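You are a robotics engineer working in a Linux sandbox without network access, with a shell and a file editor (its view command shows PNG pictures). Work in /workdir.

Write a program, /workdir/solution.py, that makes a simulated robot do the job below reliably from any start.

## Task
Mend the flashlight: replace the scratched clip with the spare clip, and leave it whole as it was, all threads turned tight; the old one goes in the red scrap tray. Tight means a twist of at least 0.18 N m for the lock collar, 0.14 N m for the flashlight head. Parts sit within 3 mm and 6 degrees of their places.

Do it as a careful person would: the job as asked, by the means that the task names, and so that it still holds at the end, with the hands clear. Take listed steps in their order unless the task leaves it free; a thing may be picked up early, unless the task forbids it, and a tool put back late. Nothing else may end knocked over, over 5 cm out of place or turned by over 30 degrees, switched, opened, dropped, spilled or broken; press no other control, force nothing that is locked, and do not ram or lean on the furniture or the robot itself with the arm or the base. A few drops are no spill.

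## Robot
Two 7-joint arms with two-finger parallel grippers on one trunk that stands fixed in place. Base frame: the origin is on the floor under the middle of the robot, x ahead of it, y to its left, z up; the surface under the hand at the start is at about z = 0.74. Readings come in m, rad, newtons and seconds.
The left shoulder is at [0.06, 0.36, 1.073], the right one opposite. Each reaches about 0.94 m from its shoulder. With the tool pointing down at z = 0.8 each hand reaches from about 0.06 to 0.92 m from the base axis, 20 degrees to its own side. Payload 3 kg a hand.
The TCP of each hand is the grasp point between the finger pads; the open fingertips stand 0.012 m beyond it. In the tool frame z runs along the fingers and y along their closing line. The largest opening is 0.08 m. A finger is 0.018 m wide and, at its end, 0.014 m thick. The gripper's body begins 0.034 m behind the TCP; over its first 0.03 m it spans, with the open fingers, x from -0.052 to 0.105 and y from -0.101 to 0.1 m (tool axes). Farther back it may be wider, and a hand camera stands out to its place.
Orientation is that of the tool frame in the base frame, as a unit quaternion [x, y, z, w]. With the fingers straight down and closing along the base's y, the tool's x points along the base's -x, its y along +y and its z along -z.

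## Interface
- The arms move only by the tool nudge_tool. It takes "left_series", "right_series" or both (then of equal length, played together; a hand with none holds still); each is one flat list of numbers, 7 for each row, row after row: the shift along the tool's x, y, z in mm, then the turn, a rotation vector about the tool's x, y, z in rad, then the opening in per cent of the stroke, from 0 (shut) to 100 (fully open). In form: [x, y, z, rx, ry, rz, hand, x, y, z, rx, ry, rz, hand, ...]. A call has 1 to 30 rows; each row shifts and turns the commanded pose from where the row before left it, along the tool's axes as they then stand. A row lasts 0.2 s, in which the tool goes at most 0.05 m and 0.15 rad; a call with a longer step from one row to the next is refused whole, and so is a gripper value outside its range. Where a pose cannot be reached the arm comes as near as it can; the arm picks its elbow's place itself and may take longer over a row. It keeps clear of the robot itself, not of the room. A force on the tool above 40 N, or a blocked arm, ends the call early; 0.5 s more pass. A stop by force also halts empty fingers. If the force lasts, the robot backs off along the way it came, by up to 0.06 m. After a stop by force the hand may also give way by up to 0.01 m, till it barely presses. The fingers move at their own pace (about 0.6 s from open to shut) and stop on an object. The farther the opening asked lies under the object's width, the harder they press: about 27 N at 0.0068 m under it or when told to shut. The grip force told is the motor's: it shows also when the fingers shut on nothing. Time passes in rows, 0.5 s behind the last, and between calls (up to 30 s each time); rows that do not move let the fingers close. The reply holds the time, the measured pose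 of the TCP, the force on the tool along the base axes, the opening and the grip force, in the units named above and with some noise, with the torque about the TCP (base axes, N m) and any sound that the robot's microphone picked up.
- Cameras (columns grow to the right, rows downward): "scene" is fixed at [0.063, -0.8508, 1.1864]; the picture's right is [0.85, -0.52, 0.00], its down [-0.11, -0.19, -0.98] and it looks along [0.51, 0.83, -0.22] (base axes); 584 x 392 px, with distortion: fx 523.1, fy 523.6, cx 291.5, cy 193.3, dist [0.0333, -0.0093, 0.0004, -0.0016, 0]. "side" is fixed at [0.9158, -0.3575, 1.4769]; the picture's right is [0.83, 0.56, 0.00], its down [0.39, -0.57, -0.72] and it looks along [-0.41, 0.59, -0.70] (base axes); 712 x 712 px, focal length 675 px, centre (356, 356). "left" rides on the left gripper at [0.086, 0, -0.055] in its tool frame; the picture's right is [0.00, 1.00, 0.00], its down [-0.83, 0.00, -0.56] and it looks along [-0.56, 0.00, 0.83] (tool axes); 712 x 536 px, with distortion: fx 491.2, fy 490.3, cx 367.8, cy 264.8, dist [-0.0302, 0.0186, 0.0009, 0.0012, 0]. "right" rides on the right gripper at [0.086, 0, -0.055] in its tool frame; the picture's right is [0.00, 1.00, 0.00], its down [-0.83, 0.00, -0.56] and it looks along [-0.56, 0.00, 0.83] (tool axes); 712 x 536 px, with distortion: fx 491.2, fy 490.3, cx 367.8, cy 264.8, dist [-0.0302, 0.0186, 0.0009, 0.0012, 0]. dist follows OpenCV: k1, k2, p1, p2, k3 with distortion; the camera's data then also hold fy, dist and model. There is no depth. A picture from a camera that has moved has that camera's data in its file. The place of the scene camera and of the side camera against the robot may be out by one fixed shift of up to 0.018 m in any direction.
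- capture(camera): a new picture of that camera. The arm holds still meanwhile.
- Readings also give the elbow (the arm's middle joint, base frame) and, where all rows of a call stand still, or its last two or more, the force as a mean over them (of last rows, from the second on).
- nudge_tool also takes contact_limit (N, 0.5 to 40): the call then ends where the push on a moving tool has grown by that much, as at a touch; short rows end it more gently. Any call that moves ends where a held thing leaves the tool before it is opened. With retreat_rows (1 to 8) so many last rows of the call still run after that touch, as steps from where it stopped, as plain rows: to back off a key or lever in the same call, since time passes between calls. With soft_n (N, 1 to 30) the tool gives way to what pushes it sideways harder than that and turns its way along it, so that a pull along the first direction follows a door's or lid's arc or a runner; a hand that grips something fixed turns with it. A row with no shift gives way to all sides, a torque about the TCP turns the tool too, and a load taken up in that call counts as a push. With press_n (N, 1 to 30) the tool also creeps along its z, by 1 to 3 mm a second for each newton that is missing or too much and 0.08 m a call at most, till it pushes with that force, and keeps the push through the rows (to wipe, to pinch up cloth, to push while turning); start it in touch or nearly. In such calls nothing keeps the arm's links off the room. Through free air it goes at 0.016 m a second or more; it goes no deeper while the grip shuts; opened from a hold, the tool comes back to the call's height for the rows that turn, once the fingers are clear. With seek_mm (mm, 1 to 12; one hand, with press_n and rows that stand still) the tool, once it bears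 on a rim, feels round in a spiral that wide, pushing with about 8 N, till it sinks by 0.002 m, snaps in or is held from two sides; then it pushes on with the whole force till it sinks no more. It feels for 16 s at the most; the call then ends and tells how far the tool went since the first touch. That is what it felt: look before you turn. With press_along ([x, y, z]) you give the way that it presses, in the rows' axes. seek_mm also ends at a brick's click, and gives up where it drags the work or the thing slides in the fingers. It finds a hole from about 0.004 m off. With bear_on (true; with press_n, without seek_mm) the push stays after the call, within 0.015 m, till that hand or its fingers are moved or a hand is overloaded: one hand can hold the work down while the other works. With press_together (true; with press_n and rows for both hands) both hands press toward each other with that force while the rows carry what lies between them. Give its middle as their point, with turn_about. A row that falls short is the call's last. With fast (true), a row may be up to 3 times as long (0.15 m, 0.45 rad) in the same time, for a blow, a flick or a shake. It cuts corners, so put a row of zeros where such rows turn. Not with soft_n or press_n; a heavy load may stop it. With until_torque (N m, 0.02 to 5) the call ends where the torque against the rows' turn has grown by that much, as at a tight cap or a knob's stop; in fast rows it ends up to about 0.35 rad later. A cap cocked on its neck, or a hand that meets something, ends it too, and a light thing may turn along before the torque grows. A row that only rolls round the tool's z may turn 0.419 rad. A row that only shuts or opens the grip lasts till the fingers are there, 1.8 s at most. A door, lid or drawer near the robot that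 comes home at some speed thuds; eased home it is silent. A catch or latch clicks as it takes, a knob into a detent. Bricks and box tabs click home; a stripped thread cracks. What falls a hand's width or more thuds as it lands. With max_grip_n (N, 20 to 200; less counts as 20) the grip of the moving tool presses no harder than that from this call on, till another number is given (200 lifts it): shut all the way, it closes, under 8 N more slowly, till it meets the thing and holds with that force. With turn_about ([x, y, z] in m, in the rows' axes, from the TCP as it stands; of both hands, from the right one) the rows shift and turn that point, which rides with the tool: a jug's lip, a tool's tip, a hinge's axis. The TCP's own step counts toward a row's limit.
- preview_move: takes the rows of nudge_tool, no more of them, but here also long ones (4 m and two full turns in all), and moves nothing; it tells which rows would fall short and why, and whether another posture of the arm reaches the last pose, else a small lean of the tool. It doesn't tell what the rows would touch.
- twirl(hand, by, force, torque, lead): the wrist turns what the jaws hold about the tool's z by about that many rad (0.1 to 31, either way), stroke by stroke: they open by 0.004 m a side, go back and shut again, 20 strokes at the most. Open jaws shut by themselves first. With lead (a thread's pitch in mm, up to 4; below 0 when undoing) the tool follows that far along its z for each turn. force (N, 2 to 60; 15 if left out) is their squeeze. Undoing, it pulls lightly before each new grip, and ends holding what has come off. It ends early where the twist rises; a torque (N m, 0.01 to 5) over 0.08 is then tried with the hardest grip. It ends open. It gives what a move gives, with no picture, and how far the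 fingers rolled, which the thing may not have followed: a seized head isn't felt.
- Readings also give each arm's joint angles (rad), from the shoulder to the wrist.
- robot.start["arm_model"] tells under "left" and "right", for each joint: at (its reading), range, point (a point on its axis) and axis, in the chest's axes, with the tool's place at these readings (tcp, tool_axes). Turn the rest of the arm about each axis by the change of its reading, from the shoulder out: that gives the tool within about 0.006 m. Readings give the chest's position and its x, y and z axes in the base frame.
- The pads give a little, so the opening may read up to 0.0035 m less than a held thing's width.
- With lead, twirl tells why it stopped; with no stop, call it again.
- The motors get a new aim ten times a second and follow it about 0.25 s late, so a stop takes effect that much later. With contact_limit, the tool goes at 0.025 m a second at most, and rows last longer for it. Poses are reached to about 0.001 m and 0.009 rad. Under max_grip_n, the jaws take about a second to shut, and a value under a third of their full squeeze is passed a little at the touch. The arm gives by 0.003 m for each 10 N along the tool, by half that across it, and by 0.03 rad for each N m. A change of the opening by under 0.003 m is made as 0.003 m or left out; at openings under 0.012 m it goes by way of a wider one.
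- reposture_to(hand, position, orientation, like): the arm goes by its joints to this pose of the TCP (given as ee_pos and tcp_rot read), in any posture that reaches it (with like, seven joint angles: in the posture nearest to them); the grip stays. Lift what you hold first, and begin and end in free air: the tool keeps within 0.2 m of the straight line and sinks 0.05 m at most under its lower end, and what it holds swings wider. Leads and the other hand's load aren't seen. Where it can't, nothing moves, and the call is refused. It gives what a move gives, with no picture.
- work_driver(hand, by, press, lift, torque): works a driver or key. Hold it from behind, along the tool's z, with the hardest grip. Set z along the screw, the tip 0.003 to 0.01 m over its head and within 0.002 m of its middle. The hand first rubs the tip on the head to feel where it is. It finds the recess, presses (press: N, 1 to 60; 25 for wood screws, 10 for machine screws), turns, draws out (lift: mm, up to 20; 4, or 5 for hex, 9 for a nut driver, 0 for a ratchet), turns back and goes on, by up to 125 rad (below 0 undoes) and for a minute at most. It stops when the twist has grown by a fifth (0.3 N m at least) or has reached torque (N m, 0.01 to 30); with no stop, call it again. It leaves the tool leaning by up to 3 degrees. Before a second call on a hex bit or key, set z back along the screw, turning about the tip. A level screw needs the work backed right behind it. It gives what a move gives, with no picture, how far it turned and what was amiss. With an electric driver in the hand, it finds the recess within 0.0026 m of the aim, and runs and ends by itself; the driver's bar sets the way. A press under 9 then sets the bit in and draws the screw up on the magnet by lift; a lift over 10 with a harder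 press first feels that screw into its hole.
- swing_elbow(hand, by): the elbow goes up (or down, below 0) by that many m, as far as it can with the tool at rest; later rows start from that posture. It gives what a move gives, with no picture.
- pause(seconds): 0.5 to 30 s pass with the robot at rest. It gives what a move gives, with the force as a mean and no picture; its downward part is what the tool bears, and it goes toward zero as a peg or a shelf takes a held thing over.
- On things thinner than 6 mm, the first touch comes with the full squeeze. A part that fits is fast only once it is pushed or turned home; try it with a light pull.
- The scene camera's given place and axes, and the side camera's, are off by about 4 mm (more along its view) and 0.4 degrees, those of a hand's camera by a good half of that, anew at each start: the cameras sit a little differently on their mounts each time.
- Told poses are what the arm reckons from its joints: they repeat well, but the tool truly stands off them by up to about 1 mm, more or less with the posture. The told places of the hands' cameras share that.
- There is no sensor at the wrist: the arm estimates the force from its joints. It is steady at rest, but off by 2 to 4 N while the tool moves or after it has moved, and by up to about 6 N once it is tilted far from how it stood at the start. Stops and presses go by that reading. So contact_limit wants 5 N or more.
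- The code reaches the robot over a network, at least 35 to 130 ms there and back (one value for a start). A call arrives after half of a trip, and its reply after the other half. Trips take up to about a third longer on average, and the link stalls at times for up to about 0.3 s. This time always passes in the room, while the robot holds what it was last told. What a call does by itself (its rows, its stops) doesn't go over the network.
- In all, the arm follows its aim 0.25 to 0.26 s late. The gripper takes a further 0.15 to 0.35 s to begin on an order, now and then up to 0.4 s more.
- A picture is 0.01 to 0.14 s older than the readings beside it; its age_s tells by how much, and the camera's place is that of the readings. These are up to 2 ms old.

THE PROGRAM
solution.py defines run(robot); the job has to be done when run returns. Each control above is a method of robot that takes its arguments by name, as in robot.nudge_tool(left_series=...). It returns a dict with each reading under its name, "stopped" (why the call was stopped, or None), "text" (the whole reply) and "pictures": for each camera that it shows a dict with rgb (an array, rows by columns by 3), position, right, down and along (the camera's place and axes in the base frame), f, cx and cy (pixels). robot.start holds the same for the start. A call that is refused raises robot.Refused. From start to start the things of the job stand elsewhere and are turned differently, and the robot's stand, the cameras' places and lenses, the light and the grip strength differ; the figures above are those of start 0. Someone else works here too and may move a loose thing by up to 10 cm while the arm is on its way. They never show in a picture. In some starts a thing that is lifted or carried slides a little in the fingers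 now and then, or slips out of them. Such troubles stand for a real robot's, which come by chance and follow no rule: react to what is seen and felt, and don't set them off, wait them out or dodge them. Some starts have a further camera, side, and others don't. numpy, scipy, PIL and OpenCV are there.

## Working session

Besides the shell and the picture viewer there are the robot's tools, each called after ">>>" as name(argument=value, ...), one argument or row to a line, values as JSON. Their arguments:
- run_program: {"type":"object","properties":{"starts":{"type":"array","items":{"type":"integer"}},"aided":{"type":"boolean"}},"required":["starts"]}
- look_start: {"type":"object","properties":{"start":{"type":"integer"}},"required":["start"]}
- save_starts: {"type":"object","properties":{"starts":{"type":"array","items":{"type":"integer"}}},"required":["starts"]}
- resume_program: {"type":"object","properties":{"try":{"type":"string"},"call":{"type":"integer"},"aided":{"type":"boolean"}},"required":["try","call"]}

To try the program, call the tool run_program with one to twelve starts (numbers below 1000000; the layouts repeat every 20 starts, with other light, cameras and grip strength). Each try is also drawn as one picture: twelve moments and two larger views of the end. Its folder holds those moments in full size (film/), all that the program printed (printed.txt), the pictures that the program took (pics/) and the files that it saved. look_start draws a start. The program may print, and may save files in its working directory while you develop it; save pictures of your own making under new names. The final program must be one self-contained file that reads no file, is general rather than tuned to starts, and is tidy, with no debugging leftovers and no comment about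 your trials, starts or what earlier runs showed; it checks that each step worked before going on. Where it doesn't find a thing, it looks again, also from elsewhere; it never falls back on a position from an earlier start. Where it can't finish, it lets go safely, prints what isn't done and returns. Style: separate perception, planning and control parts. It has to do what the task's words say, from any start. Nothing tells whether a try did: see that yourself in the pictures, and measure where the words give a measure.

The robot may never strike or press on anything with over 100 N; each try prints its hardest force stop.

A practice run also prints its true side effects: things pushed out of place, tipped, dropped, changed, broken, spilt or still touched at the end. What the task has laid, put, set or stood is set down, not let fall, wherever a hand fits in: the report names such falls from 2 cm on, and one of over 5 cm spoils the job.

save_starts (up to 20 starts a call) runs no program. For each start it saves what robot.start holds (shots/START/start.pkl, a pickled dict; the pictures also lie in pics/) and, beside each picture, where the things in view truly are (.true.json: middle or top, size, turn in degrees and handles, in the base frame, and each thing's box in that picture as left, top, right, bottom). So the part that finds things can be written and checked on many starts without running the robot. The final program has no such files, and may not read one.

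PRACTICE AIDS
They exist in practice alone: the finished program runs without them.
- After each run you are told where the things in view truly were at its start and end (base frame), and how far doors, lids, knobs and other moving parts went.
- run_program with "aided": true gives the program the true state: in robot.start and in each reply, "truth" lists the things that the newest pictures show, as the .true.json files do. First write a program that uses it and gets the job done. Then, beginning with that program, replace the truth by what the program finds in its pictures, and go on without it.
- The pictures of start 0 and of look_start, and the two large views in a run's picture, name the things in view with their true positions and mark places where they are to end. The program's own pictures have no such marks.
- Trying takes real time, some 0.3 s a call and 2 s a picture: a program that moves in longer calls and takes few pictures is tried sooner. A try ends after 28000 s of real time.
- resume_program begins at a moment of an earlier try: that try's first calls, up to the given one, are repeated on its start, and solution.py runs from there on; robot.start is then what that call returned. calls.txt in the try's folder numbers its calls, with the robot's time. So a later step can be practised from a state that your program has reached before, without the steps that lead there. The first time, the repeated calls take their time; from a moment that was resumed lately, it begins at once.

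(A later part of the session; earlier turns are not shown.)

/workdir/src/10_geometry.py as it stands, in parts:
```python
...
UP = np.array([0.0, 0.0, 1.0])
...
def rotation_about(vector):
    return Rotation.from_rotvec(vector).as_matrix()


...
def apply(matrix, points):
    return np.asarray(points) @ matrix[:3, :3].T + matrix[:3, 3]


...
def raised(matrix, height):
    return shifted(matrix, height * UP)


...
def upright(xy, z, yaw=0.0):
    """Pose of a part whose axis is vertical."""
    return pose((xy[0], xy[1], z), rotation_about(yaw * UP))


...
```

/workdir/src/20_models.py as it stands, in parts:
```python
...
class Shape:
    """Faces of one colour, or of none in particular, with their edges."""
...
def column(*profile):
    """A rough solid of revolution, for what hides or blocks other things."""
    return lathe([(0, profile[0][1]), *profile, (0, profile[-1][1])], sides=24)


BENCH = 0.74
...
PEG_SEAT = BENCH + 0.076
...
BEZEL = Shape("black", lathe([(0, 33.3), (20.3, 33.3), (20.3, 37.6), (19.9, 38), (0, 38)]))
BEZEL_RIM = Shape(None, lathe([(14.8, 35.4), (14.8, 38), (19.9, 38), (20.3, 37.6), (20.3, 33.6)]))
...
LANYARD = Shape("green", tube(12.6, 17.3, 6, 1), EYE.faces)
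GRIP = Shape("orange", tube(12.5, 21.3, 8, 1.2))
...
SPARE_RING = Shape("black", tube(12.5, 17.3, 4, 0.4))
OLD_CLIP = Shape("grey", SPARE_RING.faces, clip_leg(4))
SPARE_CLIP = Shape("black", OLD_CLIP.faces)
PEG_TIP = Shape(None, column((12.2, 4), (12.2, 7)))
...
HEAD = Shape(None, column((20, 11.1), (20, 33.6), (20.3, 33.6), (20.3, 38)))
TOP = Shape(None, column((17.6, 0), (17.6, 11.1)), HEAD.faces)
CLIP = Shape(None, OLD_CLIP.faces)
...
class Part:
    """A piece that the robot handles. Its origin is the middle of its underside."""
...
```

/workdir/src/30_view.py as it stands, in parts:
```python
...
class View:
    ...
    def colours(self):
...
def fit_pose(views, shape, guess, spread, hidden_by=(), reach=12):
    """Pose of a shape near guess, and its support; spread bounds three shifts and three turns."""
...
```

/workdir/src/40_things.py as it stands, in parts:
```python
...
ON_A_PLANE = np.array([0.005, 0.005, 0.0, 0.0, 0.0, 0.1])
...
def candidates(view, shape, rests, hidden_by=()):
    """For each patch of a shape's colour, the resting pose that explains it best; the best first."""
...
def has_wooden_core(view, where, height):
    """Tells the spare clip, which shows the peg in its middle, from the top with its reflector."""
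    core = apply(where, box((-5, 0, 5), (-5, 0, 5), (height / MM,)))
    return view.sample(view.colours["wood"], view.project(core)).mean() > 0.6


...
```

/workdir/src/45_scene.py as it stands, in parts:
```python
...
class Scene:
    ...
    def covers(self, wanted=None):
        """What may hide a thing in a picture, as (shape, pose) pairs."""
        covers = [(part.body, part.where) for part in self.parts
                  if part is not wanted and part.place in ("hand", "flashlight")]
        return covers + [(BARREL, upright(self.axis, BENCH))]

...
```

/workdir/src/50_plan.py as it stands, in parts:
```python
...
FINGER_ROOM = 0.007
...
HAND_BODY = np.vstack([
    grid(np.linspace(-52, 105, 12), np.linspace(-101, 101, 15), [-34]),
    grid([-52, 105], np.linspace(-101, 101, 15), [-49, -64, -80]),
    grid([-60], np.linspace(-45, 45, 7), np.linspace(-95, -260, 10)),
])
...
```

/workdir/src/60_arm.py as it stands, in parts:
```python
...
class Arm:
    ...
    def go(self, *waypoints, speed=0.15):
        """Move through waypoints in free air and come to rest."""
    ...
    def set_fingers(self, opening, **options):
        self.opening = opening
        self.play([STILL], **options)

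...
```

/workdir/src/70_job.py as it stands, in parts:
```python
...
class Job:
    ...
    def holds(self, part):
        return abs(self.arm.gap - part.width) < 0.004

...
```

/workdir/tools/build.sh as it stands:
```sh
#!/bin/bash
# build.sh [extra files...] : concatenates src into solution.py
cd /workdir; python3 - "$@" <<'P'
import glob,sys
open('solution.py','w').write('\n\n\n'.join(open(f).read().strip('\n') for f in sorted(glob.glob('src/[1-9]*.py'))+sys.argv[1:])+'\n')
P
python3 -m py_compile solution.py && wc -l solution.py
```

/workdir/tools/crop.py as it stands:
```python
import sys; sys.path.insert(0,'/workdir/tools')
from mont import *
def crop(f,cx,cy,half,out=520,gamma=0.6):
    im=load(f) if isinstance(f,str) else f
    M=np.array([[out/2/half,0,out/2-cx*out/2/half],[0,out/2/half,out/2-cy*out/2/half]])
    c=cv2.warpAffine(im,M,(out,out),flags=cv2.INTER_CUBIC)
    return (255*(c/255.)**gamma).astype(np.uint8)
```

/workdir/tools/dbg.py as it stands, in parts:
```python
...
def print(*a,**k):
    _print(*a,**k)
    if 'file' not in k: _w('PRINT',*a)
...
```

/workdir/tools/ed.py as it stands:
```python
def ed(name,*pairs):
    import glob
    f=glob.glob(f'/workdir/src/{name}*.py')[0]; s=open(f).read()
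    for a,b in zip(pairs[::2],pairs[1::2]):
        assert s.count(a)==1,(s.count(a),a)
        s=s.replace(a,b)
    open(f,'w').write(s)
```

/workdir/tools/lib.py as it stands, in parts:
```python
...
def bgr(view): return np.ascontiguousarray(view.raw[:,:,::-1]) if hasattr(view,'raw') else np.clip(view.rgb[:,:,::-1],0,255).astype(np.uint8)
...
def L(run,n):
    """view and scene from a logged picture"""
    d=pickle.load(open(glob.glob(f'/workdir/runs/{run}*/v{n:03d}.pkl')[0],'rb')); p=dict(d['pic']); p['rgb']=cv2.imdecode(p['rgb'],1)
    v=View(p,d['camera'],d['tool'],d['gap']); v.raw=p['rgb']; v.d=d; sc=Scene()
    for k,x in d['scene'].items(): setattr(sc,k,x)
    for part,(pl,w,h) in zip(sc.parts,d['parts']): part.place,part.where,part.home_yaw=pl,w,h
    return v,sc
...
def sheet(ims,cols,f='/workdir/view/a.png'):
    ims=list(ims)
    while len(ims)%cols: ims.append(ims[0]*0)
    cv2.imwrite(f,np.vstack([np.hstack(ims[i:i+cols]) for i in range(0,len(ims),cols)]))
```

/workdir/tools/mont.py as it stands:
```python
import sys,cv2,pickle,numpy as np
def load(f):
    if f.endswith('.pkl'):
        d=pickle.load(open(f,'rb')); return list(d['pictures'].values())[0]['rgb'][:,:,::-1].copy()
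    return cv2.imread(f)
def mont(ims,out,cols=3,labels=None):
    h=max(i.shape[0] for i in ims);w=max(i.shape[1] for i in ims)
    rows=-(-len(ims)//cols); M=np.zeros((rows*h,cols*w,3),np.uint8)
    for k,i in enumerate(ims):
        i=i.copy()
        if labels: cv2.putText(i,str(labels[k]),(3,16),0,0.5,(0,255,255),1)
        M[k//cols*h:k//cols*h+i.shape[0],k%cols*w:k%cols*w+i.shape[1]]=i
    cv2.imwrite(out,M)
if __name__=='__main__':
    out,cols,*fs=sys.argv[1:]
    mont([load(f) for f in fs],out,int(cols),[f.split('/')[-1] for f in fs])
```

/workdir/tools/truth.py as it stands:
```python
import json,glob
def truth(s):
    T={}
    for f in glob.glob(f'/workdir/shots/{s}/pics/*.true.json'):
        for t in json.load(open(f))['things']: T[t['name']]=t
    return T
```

View /workdir/view/a.png

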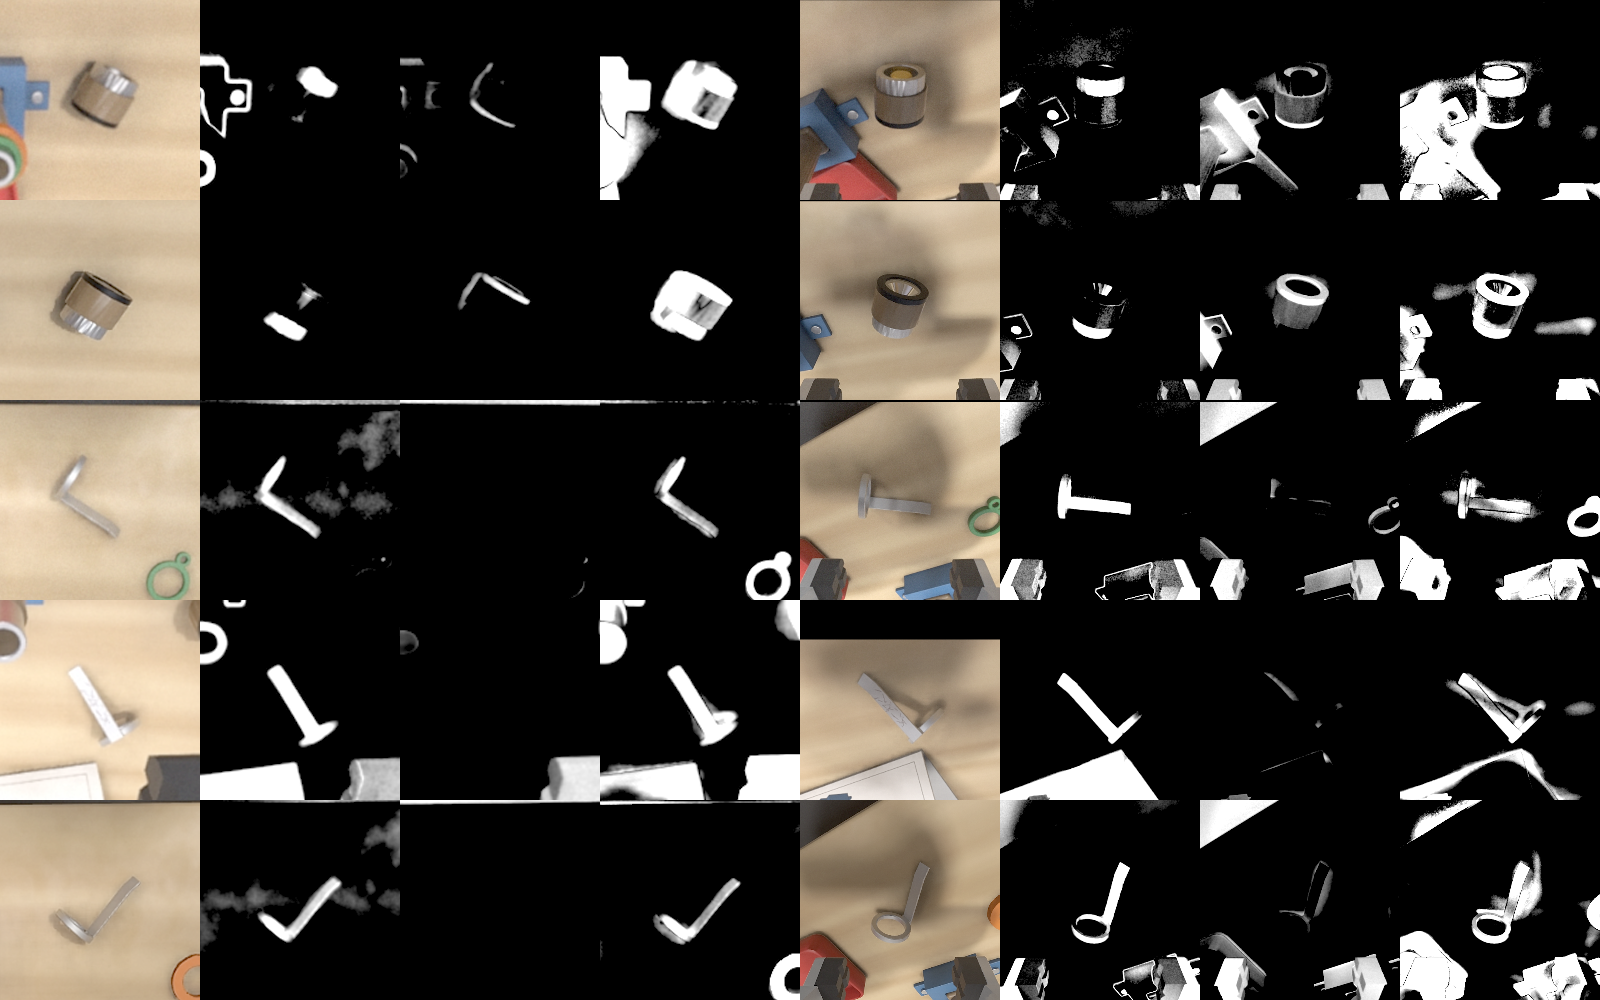

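```bash
cd /workdir; tools/build.sh; cp -r src src_v3; grep -h "DROP" runs/022*/log.txt | sed -e "s/'size.*'yaw'/'yaw'/" | cut -c1-190; grep -h "PRINT" runs/022*/log.txt | sort | uniq -c
```

```text
1546 solution.py
DROP top 0.883 {'name': 'flashlight head', 'centre': [0.783, 0.176, 0.765], 'yaw': -48.0, 'tilt': 0, 'foot_top_z': [0.751, 0.778]}
DROP lanyard ring 0.9 {'name': 'lanyard ring', 'centre': [0.652, 0.13, 0.743], 'yaw': 139.0, 'tilt': 0, 'foot_top_z': [0.74, 0.746]}
DROP grip ring 0.824 {'name': 'grip ring', 'centre': [0.711, 0.224, 0.744], 'yaw': -89.0, 'tilt': 0, 'foot_top_z': [0.74, 0.748]}
DROP scratched clip 0.9 {'name': 'scratched clip', 'centre': [0.8, 0.124, 0.744], 'yaw': -150.0, 'tilt': 62, 'foot_top_z': [0.708, 0.781]}
DROP spare clip 0.857 {'name': 'spare clip', 'centre': [0.588, 0.067, 0.742], 'yaw': -94.0, 'tilt': 57, 'foot_top_z': [0.71, 0.774]}
DROP top 0.814 {'name': 'flashlight head', 'centre': [0.783, 0.175, 0.765], 'yaw': -29.0, 'tilt': 0, 'foot_top_z': [0.751, 0.778]}
DROP lanyard ring 0.824 {'name': 'lanyard ring', 'centre': [0.673, 0.149, 0.743], 'yaw': 151.0, 'tilt': 0, 'foot_top_z': [0.74, 0.746]}
DROP grip ring 0.793 {'name': 'grip ring', 'centre': [0.715, 0.225, 0.744], 'yaw': -89.0, 'tilt': 0, 'foot_top_z': [0.74, 0.748]}
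DROP scratched clip 0.9 {'name': 'scratched clip', 'centre': [0.612, 0.087, 0.756], 'yaw': -33.0, 'tilt': 90, 'foot_top_z': [0.731, 0.782]}
DROP spare clip 0.857 {'name': 'spare clip', 'centre': [0.649, 0.013, 0.742], 'yaw': -86.0, 'tilt': 57, 'foot_top_z': [0.71, 0.774]}
DROP top 0.844 {'name': 'flashlight head', 'centre': [0.784, 0.129, 0.765], 'yaw': -48.0, 'tilt': 0, 'foot_top_z': [0.751, 0.778]}
DROP grip ring 0.823 {'name': 'grip ring', 'centre': [0.659, 0.075, 0.744], 'yaw': -90.0, 'tilt': 0, 'foot_top_z': [0.74, 0.748]}
DROP scratched clip 0.9 {'name': 'scratched clip', 'centre': [0.665, 0.134, 0.756], 'yaw': 26.0, 'tilt': 90, 'foot_top_z': [0.731, 0.782]}
DROP spare clip 0.898 {'name': 'spare clip', 'centre': [0.589, 0.02, 0.742], 'yaw': -86.0, 'tilt': 57, 'foot_top_z': [0.71, 0.774]}
DROP top 0.813 {'name': 'flashlight head', 'centre': [0.783, 0.179, 0.765], 'yaw': -52.0, 'tilt': 0, 'foot_top_z': [0.751, 0.778]}
DROP lanyard ring 0.9 {'name': 'lanyard ring', 'centre': [0.689, 0.135, 0.743], 'yaw': 150.0, 'tilt': 0, 'foot_top_z': [0.74, 0.746]}
DROP grip ring 0.863 {'name': 'grip ring', 'centre': [0.601, 0.111, 0.744], 'yaw': -89.0, 'tilt': 0, 'foot_top_z': [0.74, 0.748]}
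DROP scratched clip 0.9 {'name': 'scratched clip', 'centre': [0.809, 0.121, 0.756], 'yaw': 22.0, 'tilt': 90, 'foot_top_z': [0.731, 0.782]}
DROP spare clip 0.826 {'name': 'spare clip', 'centre': [0.612, 0.089, 0.756], 'yaw': 122.0, 'tilt': 90, 'foot_top_z': [0.731, 0.782]}
DROP top 0.844 {'name': 'flashlight head', 'centre': [0.736, 0.2, 0.759], 'yaw': -118.0, 'tilt': 90, 'foot_top_z': [0.734, 0.785]}
DROP lanyard ring 0.9 None
DROP grip ring 0.863 None
DROP scratched clip 0.9 None
DROP spare clip 0.899 None
DROP top 0.814 {'name': 'flashlight head', 'centre': [0.796, 0.175, 0.765], 'yaw': 72.0, 'tilt': 0, 'foot_top_z': [0.751, 0.778]}
DROP lanyard ring 0.9 {'name': 'lanyard ring', 'centre': [0.723, 0.135, 0.743], 'yaw': -89.0, 'tilt': 0, 'foot_top_z': [0.74, 0.746]}
DROP grip ring 0.864 {'name': 'grip ring', 'centre': [0.639, 0.14, 0.744], 'yaw': -89.0, 'tilt': 0, 'foot_top_z': [0.74, 0.748]}
DROP scratched clip 0.9 {'name': 'scratched clip', 'centre': [0.879, 0.101, 0.742], 'yaw': -52.0, 'tilt': 57, 'foot_top_z': [0.71, 0.774]}
DROP top 0.884 {'name': 'flashlight head', 'centre': [0.783, 0.176, 0.765], 'yaw': -53.0, 'tilt': 0, 'foot_top_z': [0.751, 0.778]}
DROP lanyard ring 0.9 {'name': 'lanyard ring', 'centre': [0.299, 0.531, 0.003], 'yaw': 172.0, 'tilt': 0, 'foot_top_z': [0.0, 0.006]}
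DROP grip ring 0.864 {'name': 'grip ring', 'centre': [0.678, 0.147, 0.744], 'yaw': -150.0, 'tilt': 0, 'foot_top_z': [0.74, 0.748]}
DROP scratched clip 0.9 {'name': 'scratched clip', 'centre': [0.613, 0.066, 0.756], 'yaw': 49.0, 'tilt': 90, 'foot_top_z': [0.731, 0.782]}
DROP spare clip 0.896 {'name': 'spare clip', 'centre': [0.661, 0.014, 0.744], 'yaw': -80.0, 'tilt': 62, 'foot_top_z': [0.708, 0.781]}
DROP top 0.884 {'name': 'flashlight head', 'centre': [0.603, 0.111, 0.759], 'yaw': -116.0, 'tilt': 90, 'foot_top_z': [0.734, 0.785]}
DROP lanyard ring 0.9 {'name': 'lanyard ring', 'centre': [0.524, 0.064, 0.743], 'yaw': -71.0, 'tilt': 0, 'foot_top_z': [0.74, 0.746]}
DROP grip ring 0.823 {'name': 'grip ring', 'centre': [0.526, 0.159, 0.744], 'yaw': -90.0, 'tilt': 0, 'foot_top_z': [0.74, 0.748]}
DROP scratched clip 0.9 {'name': 'scratched clip', 'centre': [0.533, 0.059, 0.756], 'yaw': 178.0, 'tilt': 90, 'foot_top_z': [0.731, 0.782]}
DROP spare clip 0.826 {'name': 'spare clip', 'centre': [0.417, 0.096, 0.756], 'yaw': 133.0, 'tilt': 90, 'foot_top_z': [0.731, 0.782]}
      1 PRINT trouble the left arm was stopped: stopped in row 6 (left hand): the held thing left the tool; the commanded pose is now the measured one
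      1 PRINT trouble the spare clip is no longer where it was
```

```bash
cd /workdir; grep -h "set_fingers<close_on" runs/021*/log.txt runs/022*/log.txt | awk '{for(i=1;i<=NF;i++) if($i ~ /^gap/) printf "%s ", substr($i,4)}' | tr ' ' '\n' | sort -n | uniq -c | awk '{printf "%s×%s ",$2,$1}'; echo; grep -n -B12 -A3 "PRINT" runs/022_start19/log.txt | cut -c1-170 | tail -22; grep -n -B6 -A1 "PRINT" runs/022_start13/log.txt | cut -c1-200
```

```text
32.2×2 32.3×4 32.4×5 32.5×3 32.6×4 32.7×4 32.8×6 32.9×1 33.0×2 33.1×3 33.2×6 33.3×6 33.4×1 33.7×1 33.8×1 33.9×3 34.0×9 34.1×6 34.2×1 35.0×1 38.6×1 38.7×11 38.8×2 38.9×3 39.0×1 39.1×1 39.2×1 39.4×3 39.5×1 39.6×2 39.7×1 39.8×3 40.0×2 40.1×1 40.2×2 40.3×3 40.5×3 40.6×2 40.8×1 41.6×3 41.7×1 41.8×6 41.9×2 42.0×9 42.1×3 42.2×4 
202-#135 t262 l travel<look_down_on [854.3 108.6 813.2] y-109.2 l19.4 gap55.7 G0 Fz 1.8 Tz -0.14  
203-      look v039 #136 look_down_on 
204-CLOSE scratched clip
205-#137 t267 l travel<look_down_on<overviews<survey<take [644.9 1.8 1113.8] y-0.3 l11.3 gap55.7 G0 Fz -0.3 Tz -0.07  
206-      look v040 #138 look_down_on<overviews<survey<take 
207-      measure_leg (True, '[736.4 -118.6 816.0] y-32.9 t0.0')
208-      find_part ('spare clip', '[736.4 -118.6 816.0] y-32.9 t0.0')
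209-      find_tray [655.6 44.1 740.0] y-1.5 t0.0
210-      plan_pick ('spare clip', 'left', '[0.0 0.0 8.5] y15.0 l18.0')
211-#139 t272 l travel<look_down_on<inspect<take [726.2 -111.5 873.4] y-32.8 l12.3 gap55.7 G0 Fz 0.2 Tz 0.01  
212-      look v041 #140 look_down_on<inspect<take 
213-      find_part ('spare clip', False)
214:PRINT trouble the spare clip is no longer where it was
215-#141 t273 l set_fingers [726.2 -111.5 873.4] y-32.8 l12.3 gap55.7 G0 Fz 0.2 Tz 0.01  
216-#142 t275 l lift [726.1 -111.2 923.6] y-32.8 l12.3 gap55.7 G0 Fz -1.1 Tz -0.03  
99-      look v018 #73 comes_off<take 
100-#74 t137 l lift<comes_off<take [755.7 20.4 878.8] y-90.0 l0.2 gap32.4 G37 Fz -0.7 Tz -0.25  
101-      look v019 #75 comes_off<take 
102-      comes_off ('lanyard ring', True)
103-#76 t138 l lift<take [755.5 20.1 898.1] y-90.0 l0.2 gap32.4 G37 Fz -1.4 Tz -0.29  
104-#77 t140 l travel [700.8 75.3 906.4] y-70.0 l0.2 gap0.0 G29 Fz 0.6 Tz 0.02 STOP the held thing left the tool; the commanded pose is now the  ['heard: thud']
105:PRINT trouble the left arm was stopped: stopped in row 6 (left hand): the held thing left the tool; the commanded pose is now the measured one
106-#78 t141 l set_fingers [700.6 75.5 906.3] y-70.0 l0.1 gap55.8 G0 Fz 0.8 Tz 0.08  
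```

```bash
cd /workdir/tools; cat > t19.py <<'E'
from lib import *
ims=[]
for n in (40,41):
    v,sc=L('022_start19',n); print(n,{k:t.get('centre') for k,t in v.d['truth'].items()})
    ims.append(bgr(v))
v,sc=L('022_start19',41)
rests=[upright((0,0),PEG_SEAT)]
for g,s in candidates(v,SPARE_RING,rests,sc.covers()):
    w,sup=fit_pose([v],SPARE_RING,g,ON_A_PLANE,[*sc.covers(),(PEG_TIP,g)],12); print(g[:3,3].round(4),s,sup,has_wooden_core(v,w,.007))
ims[0]=cv2.cvtColor((v.colours['black']*255).astype(np.uint8),cv2.COLOR_GRAY2BGR)
sheet(ims,2)
E
python3 t19.py
```

```text
40 {'flashlight barrel': [0.755, 0.02, 0.809], 'spare clip': [0.736, -0.117, 0.79], 'grip ring': [0.639, 0.14, 0.744], 'lanyard ring': [0.723, 0.135, 0.743], 'lamp module': [0.796, 0.174, 0.756], 'lock collar': [0.796, 0.175, 0.748], 'flashlight head': [0.796, 0.175, 0.765], 'scratched clip': [0.879, 0.101, 0.742], 'red scrap tray': None, 'scrap tray': [0.656, 0.045, 0.752], 'clip peg': [0.737, -0.118, 0.781]}
41 {'flashlight barrel': [0.755, 0.02, 0.809], 'spare clip': [0.736, -0.117, 0.79], 'grip ring': [0.639, 0.14, 0.744], 'lanyard ring': [0.723, 0.135, 0.743], 'lamp module': [0.796, 0.174, 0.756], 'lock collar': [0.796, 0.175, 0.748], 'flashlight head': [0.796, 0.175, 0.765], 'scratched clip': [0.879, 0.101, 0.742], 'red scrap tray': None, 'clip peg': [0.737, -0.118, 0.781], 'scrap tray': [0.656, 0.045, 0.752], 'plinth': [0.945, -0.445, 0.754], 'leaflet': [1.073, -0.083, 0.873]}
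[ 0.7404 -0.1203  0.816 ] 0.33614492416381836 0.8365384615384616 True
```

View /workdir/view/a.png

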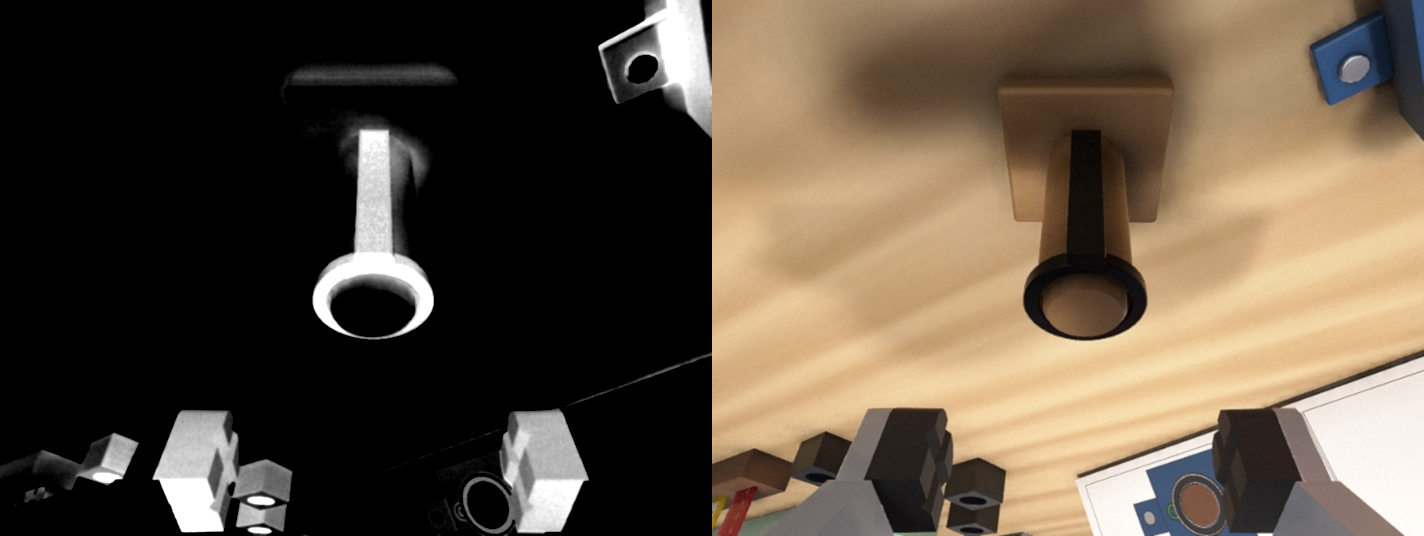

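```bash
cd /workdir/tools; cat > e.py <<'E'
from ed import ed
ed('20',
'''PEG_TIP = Shape(None''','''COLLAR = Shape("grey", column((17.6, 0), (17.6, 11.1)))

PEG_TIP = Shape(None''',
'''SPARE_CLIP = Shape("black", OLD_CLIP.faces)

COLLAR''','''SPARE_CLIP = Shape("black", OLD_CLIP.faces)
COLLAR''',
'''TOP = Shape(None, column((17.6, 0), (17.6, 11.1)), HEAD.faces)''','''TOP = Shape(None, COLLAR.faces, HEAD.faces)''',
'''

@dataclass(eq=False)''','''
LEVEL = np.eye(3)
ON_ITS_SIDE = rotation_about((0, -np.pi / 2, 0))
UPSIDE_DOWN = rotation_about((np.pi, 0, 0))
CLIP_LYING = np.radians(56)
CLIP_RESTS = [rotation_about((0, CLIP_LYING, 0)), UPSIDE_DOWN,
              *(ON_ITS_SIDE @ rotation_about(roll * UP) for roll in np.radians((44, -44, 0)))]


@dataclass(eq=False)''',
'''    look: Shape  # what it is recognised by
''','''    look: Shape  # what it is recognised by
    rests: list  # the ways it can lie after a fall, each with what it is then recognised by
''')
ed('45',
'''CLIP_LYING = np.radians(56)


''','',
'''        self.top = Part("top", BEZEL, TOP, (BEZEL_RIM, HEAD, TOP), 0.040, BENCH + 0.123, 0.0207)
        self.lanyard = Part("lanyard ring", LANYARD, LANYARD, (LANYARD,), 0.033, BENCH + 0.117, 0.0018,
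                            (90, 75, 105, 62, 118, -90, -75, -105, -62, -118))
        self.grip = Part("grip ring", GRIP, GRIP, (GRIP,), 0.042, BENCH + 0.109, 0.0012)
        self.old = Part("scratched clip", OLD_CLIP, CLIP, (OLD_CLIP, CLIP), 0.034, BENCH + 0.105, -0.0075,
                        (0, 15, -15), (20, 30))
        self.spare = Part("spare clip", SPARE_CLIP, CLIP, (SPARE_CLIP, CLIP), 0.034, BENCH + 0.105, -0.006,
                          (0, 15, -15, 30, -30, 180, 160, -160), (0, 6, 12, 18, 25, -12, -25), "peg")
''','''        self.top = Part(
            "top", look=BEZEL, body=TOP, details=(BEZEL_RIM, HEAD, TOP),
            rests=[(LEVEL, BEZEL), (ON_ITS_SIDE, COLLAR), (UPSIDE_DOWN, COLLAR)],
            width=0.040, seat=BENCH + 0.123, tips=0.0207)
        self.lanyard = Part(
            "lanyard ring", look=LANYARD, body=LANYARD, details=(LANYARD,), rests=[(LEVEL, LANYARD)],
            width=0.033, seat=BENCH + 0.117, tips=0.0004,
            yaws=(90, 75, 105, 62, 118, -90, -75, -105, -62, -118))
        self.grip = Part(
            "grip ring", look=GRIP, body=GRIP, details=(GRIP,), rests=[(LEVEL, GRIP)],
            width=0.042, seat=BENCH + 0.109, tips=0.0)
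        self.old = Part(
            "scratched clip", look=OLD_CLIP, body=CLIP, details=(OLD_CLIP, CLIP),
            rests=[(rest, OLD_CLIP) for rest in CLIP_RESTS],
            width=0.034, seat=BENCH + 0.105, tips=-0.0075, yaws=(0, 15, -15), leans=(20, 30))
        self.spare = Part(
            "spare clip", look=SPARE_CLIP, body=CLIP, details=(SPARE_CLIP, CLIP),
            rests=[(rest, SPARE_CLIP) for rest in CLIP_RESTS],
            width=0.034, seat=BENCH + 0.105, tips=-0.006,
            yaws=(0, 15, -15, 30, -30, 180, 160, -160), leans=(0, 6, 12, 18, 25, -12, -25), place="peg")
''')
ed('50',
'''    if reach > 0.711 or spare_roll < 0.12:
        return np.inf
''','''    if reach > 0.711 or spare_roll < 0.12:
        return np.inf
    if apply(tool, points)[:, 2].min() < BENCH - 0.002 or apply(tool, HAND_BODY)[:, 2].min() < BENCH + 0.004:
        return np.inf
''')
ed('70',
'''        arm.go(target)
        arm.set_fingers(0, **options)
        if not self.holds(part):''','''        for rise in (0, 0.0007, 0.0014, 0.0021):
            if rise:  # the fingertips caught on the wider ring underneath
                arm.set_fingers(part.width + 2 * FINGER_ROOM)
                arm.go(raised(target, rise + 0.003))
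            arm.go(raised(target, rise))
            arm.set_fingers(0, **options)
            if arm.gap < part.width + 0.0015:
                break
        if not self.holds(part):''')
E
python3 e.py; cd ..; tools/build.sh tools/dbg.py; cd tools; timeout 300 python3 t7.py 2>&1 | grep -v "^ \(seen\|head\)" | head -40
```

```text
1623 solution.py
0 ['first', 'over', 'cal0', 'cal1', 'cal2', 'cal3', 'front', 'truth']
   top bench left yaw 15 lean 0 [0.   0.11] cost 0.66 0.1s
   lanyard ring bench left yaw 62 lean 0 [-0.117  0.068] cost 0.81 0.1s
   grip ring bench left yaw 15 lean 0 [-0.08   0.139] cost 1.80 0.1s
   scratched clip tray left yaw 0 lean 20 [-0.114 -0.15 ] cost 2.51 3.4s
   spare clip flashlight left yaw 30 lean 0 [0. 0.] cost 0.00 0.1s
   grip ring flashlight left yaw 15 lean 0 [0. 0.] cost 0.00 0.0s
   lanyard ring flashlight left yaw 62 lean 0 [0. 0.] cost 0.00 0.0s
   top flashlight left yaw 45 lean 0 [0. 0.] cost 0.00 0.1s
1 
   top bench left yaw 15 lean 0 [0.028 0.106] cost 0.66 0.1s
   lanyard ring bench left yaw 62 lean 0 [-0.095  0.095] cost 0.86 0.0s
   grip ring bench left yaw 15 lean 0 [-0.041  0.155] cost 1.96 0.1s
   scratched clip tray left yaw 15 lean 20 [-0.073 -0.112] cost 3.18 2.9s
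   spare clip flashlight right yaw 0 lean 18 [0. 0.] cost 0.00 0.1s
   grip ring flashlight left yaw 0 lean 0 [0. 0.] cost 0.00 0.0s
   lanyard ring flashlight left yaw 62 lean 0 [0. 0.] cost 0.34 0.0s
   top flashlight left yaw 45 lean 0 [0. 0.] cost 0.00 0.0s
2 
   top bench left yaw 15 lean 0 [0.028 0.106] cost 0.66 0.1s
   lanyard ring bench left yaw 62 lean 0 [-0.095  0.055] cost 0.66 0.1s
   grip ring bench left yaw 15 lean 0 [-0.08   0.139] cost 1.39 0.1s
   scratched clip tray left yaw 0 lean 20 [-0.114 -0.15 ] cost 2.51 2.1s
   spare clip flashlight left yaw 160 lean 12 [0. 0.] cost 0.75 0.0s
   grip ring flashlight left yaw 15 lean 0 [0. 0.] cost 0.00 0.1s
   lanyard ring flashlight left yaw 62 lean 0 [0. 0.] cost 0.00 0.0s
   top flashlight left yaw 45 lean 0 [0. 0.] cost 0.00 0.1s
3 
   top bench left yaw 15 lean 0 [0.028 0.106] cost 0.66 0.1s
   lanyard ring bench left yaw 62 lean 0 [-0.095  0.055] cost 0.66 0.1s
   grip ring bench left yaw 15 lean 0 [-0.08   0.139] cost 1.39 0.1s
   scratched clip tray left yaw 0 lean 20 [-0.114 -0.151] cost 2.51 3.1s
   spare clip flashlight right yaw 0 lean 18 [0. 0.] cost 0.00 0.1s
   grip ring flashlight left yaw 15 lean 0 [0. 0.] cost 0.00 0.0s
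   lanyard ring flashlight left yaw 62 lean 0 [0. 0.] cost 0.31 0.0s
   top flashlight left yaw 30 lean 0 [0. 0.] cost 0.00 0.0s
4 
   top bench right yaw -15 lean 0 [-0.08   0.139] cost 2.64 0.1s
   lanyard ring bench right yaw 90 lean 0 [-0.113 -0.113] cost 2.68 0.0s
   grip ring bench right yaw -15 lean 0 [-0.041 -0.155] cost 3.73 0.1s
```

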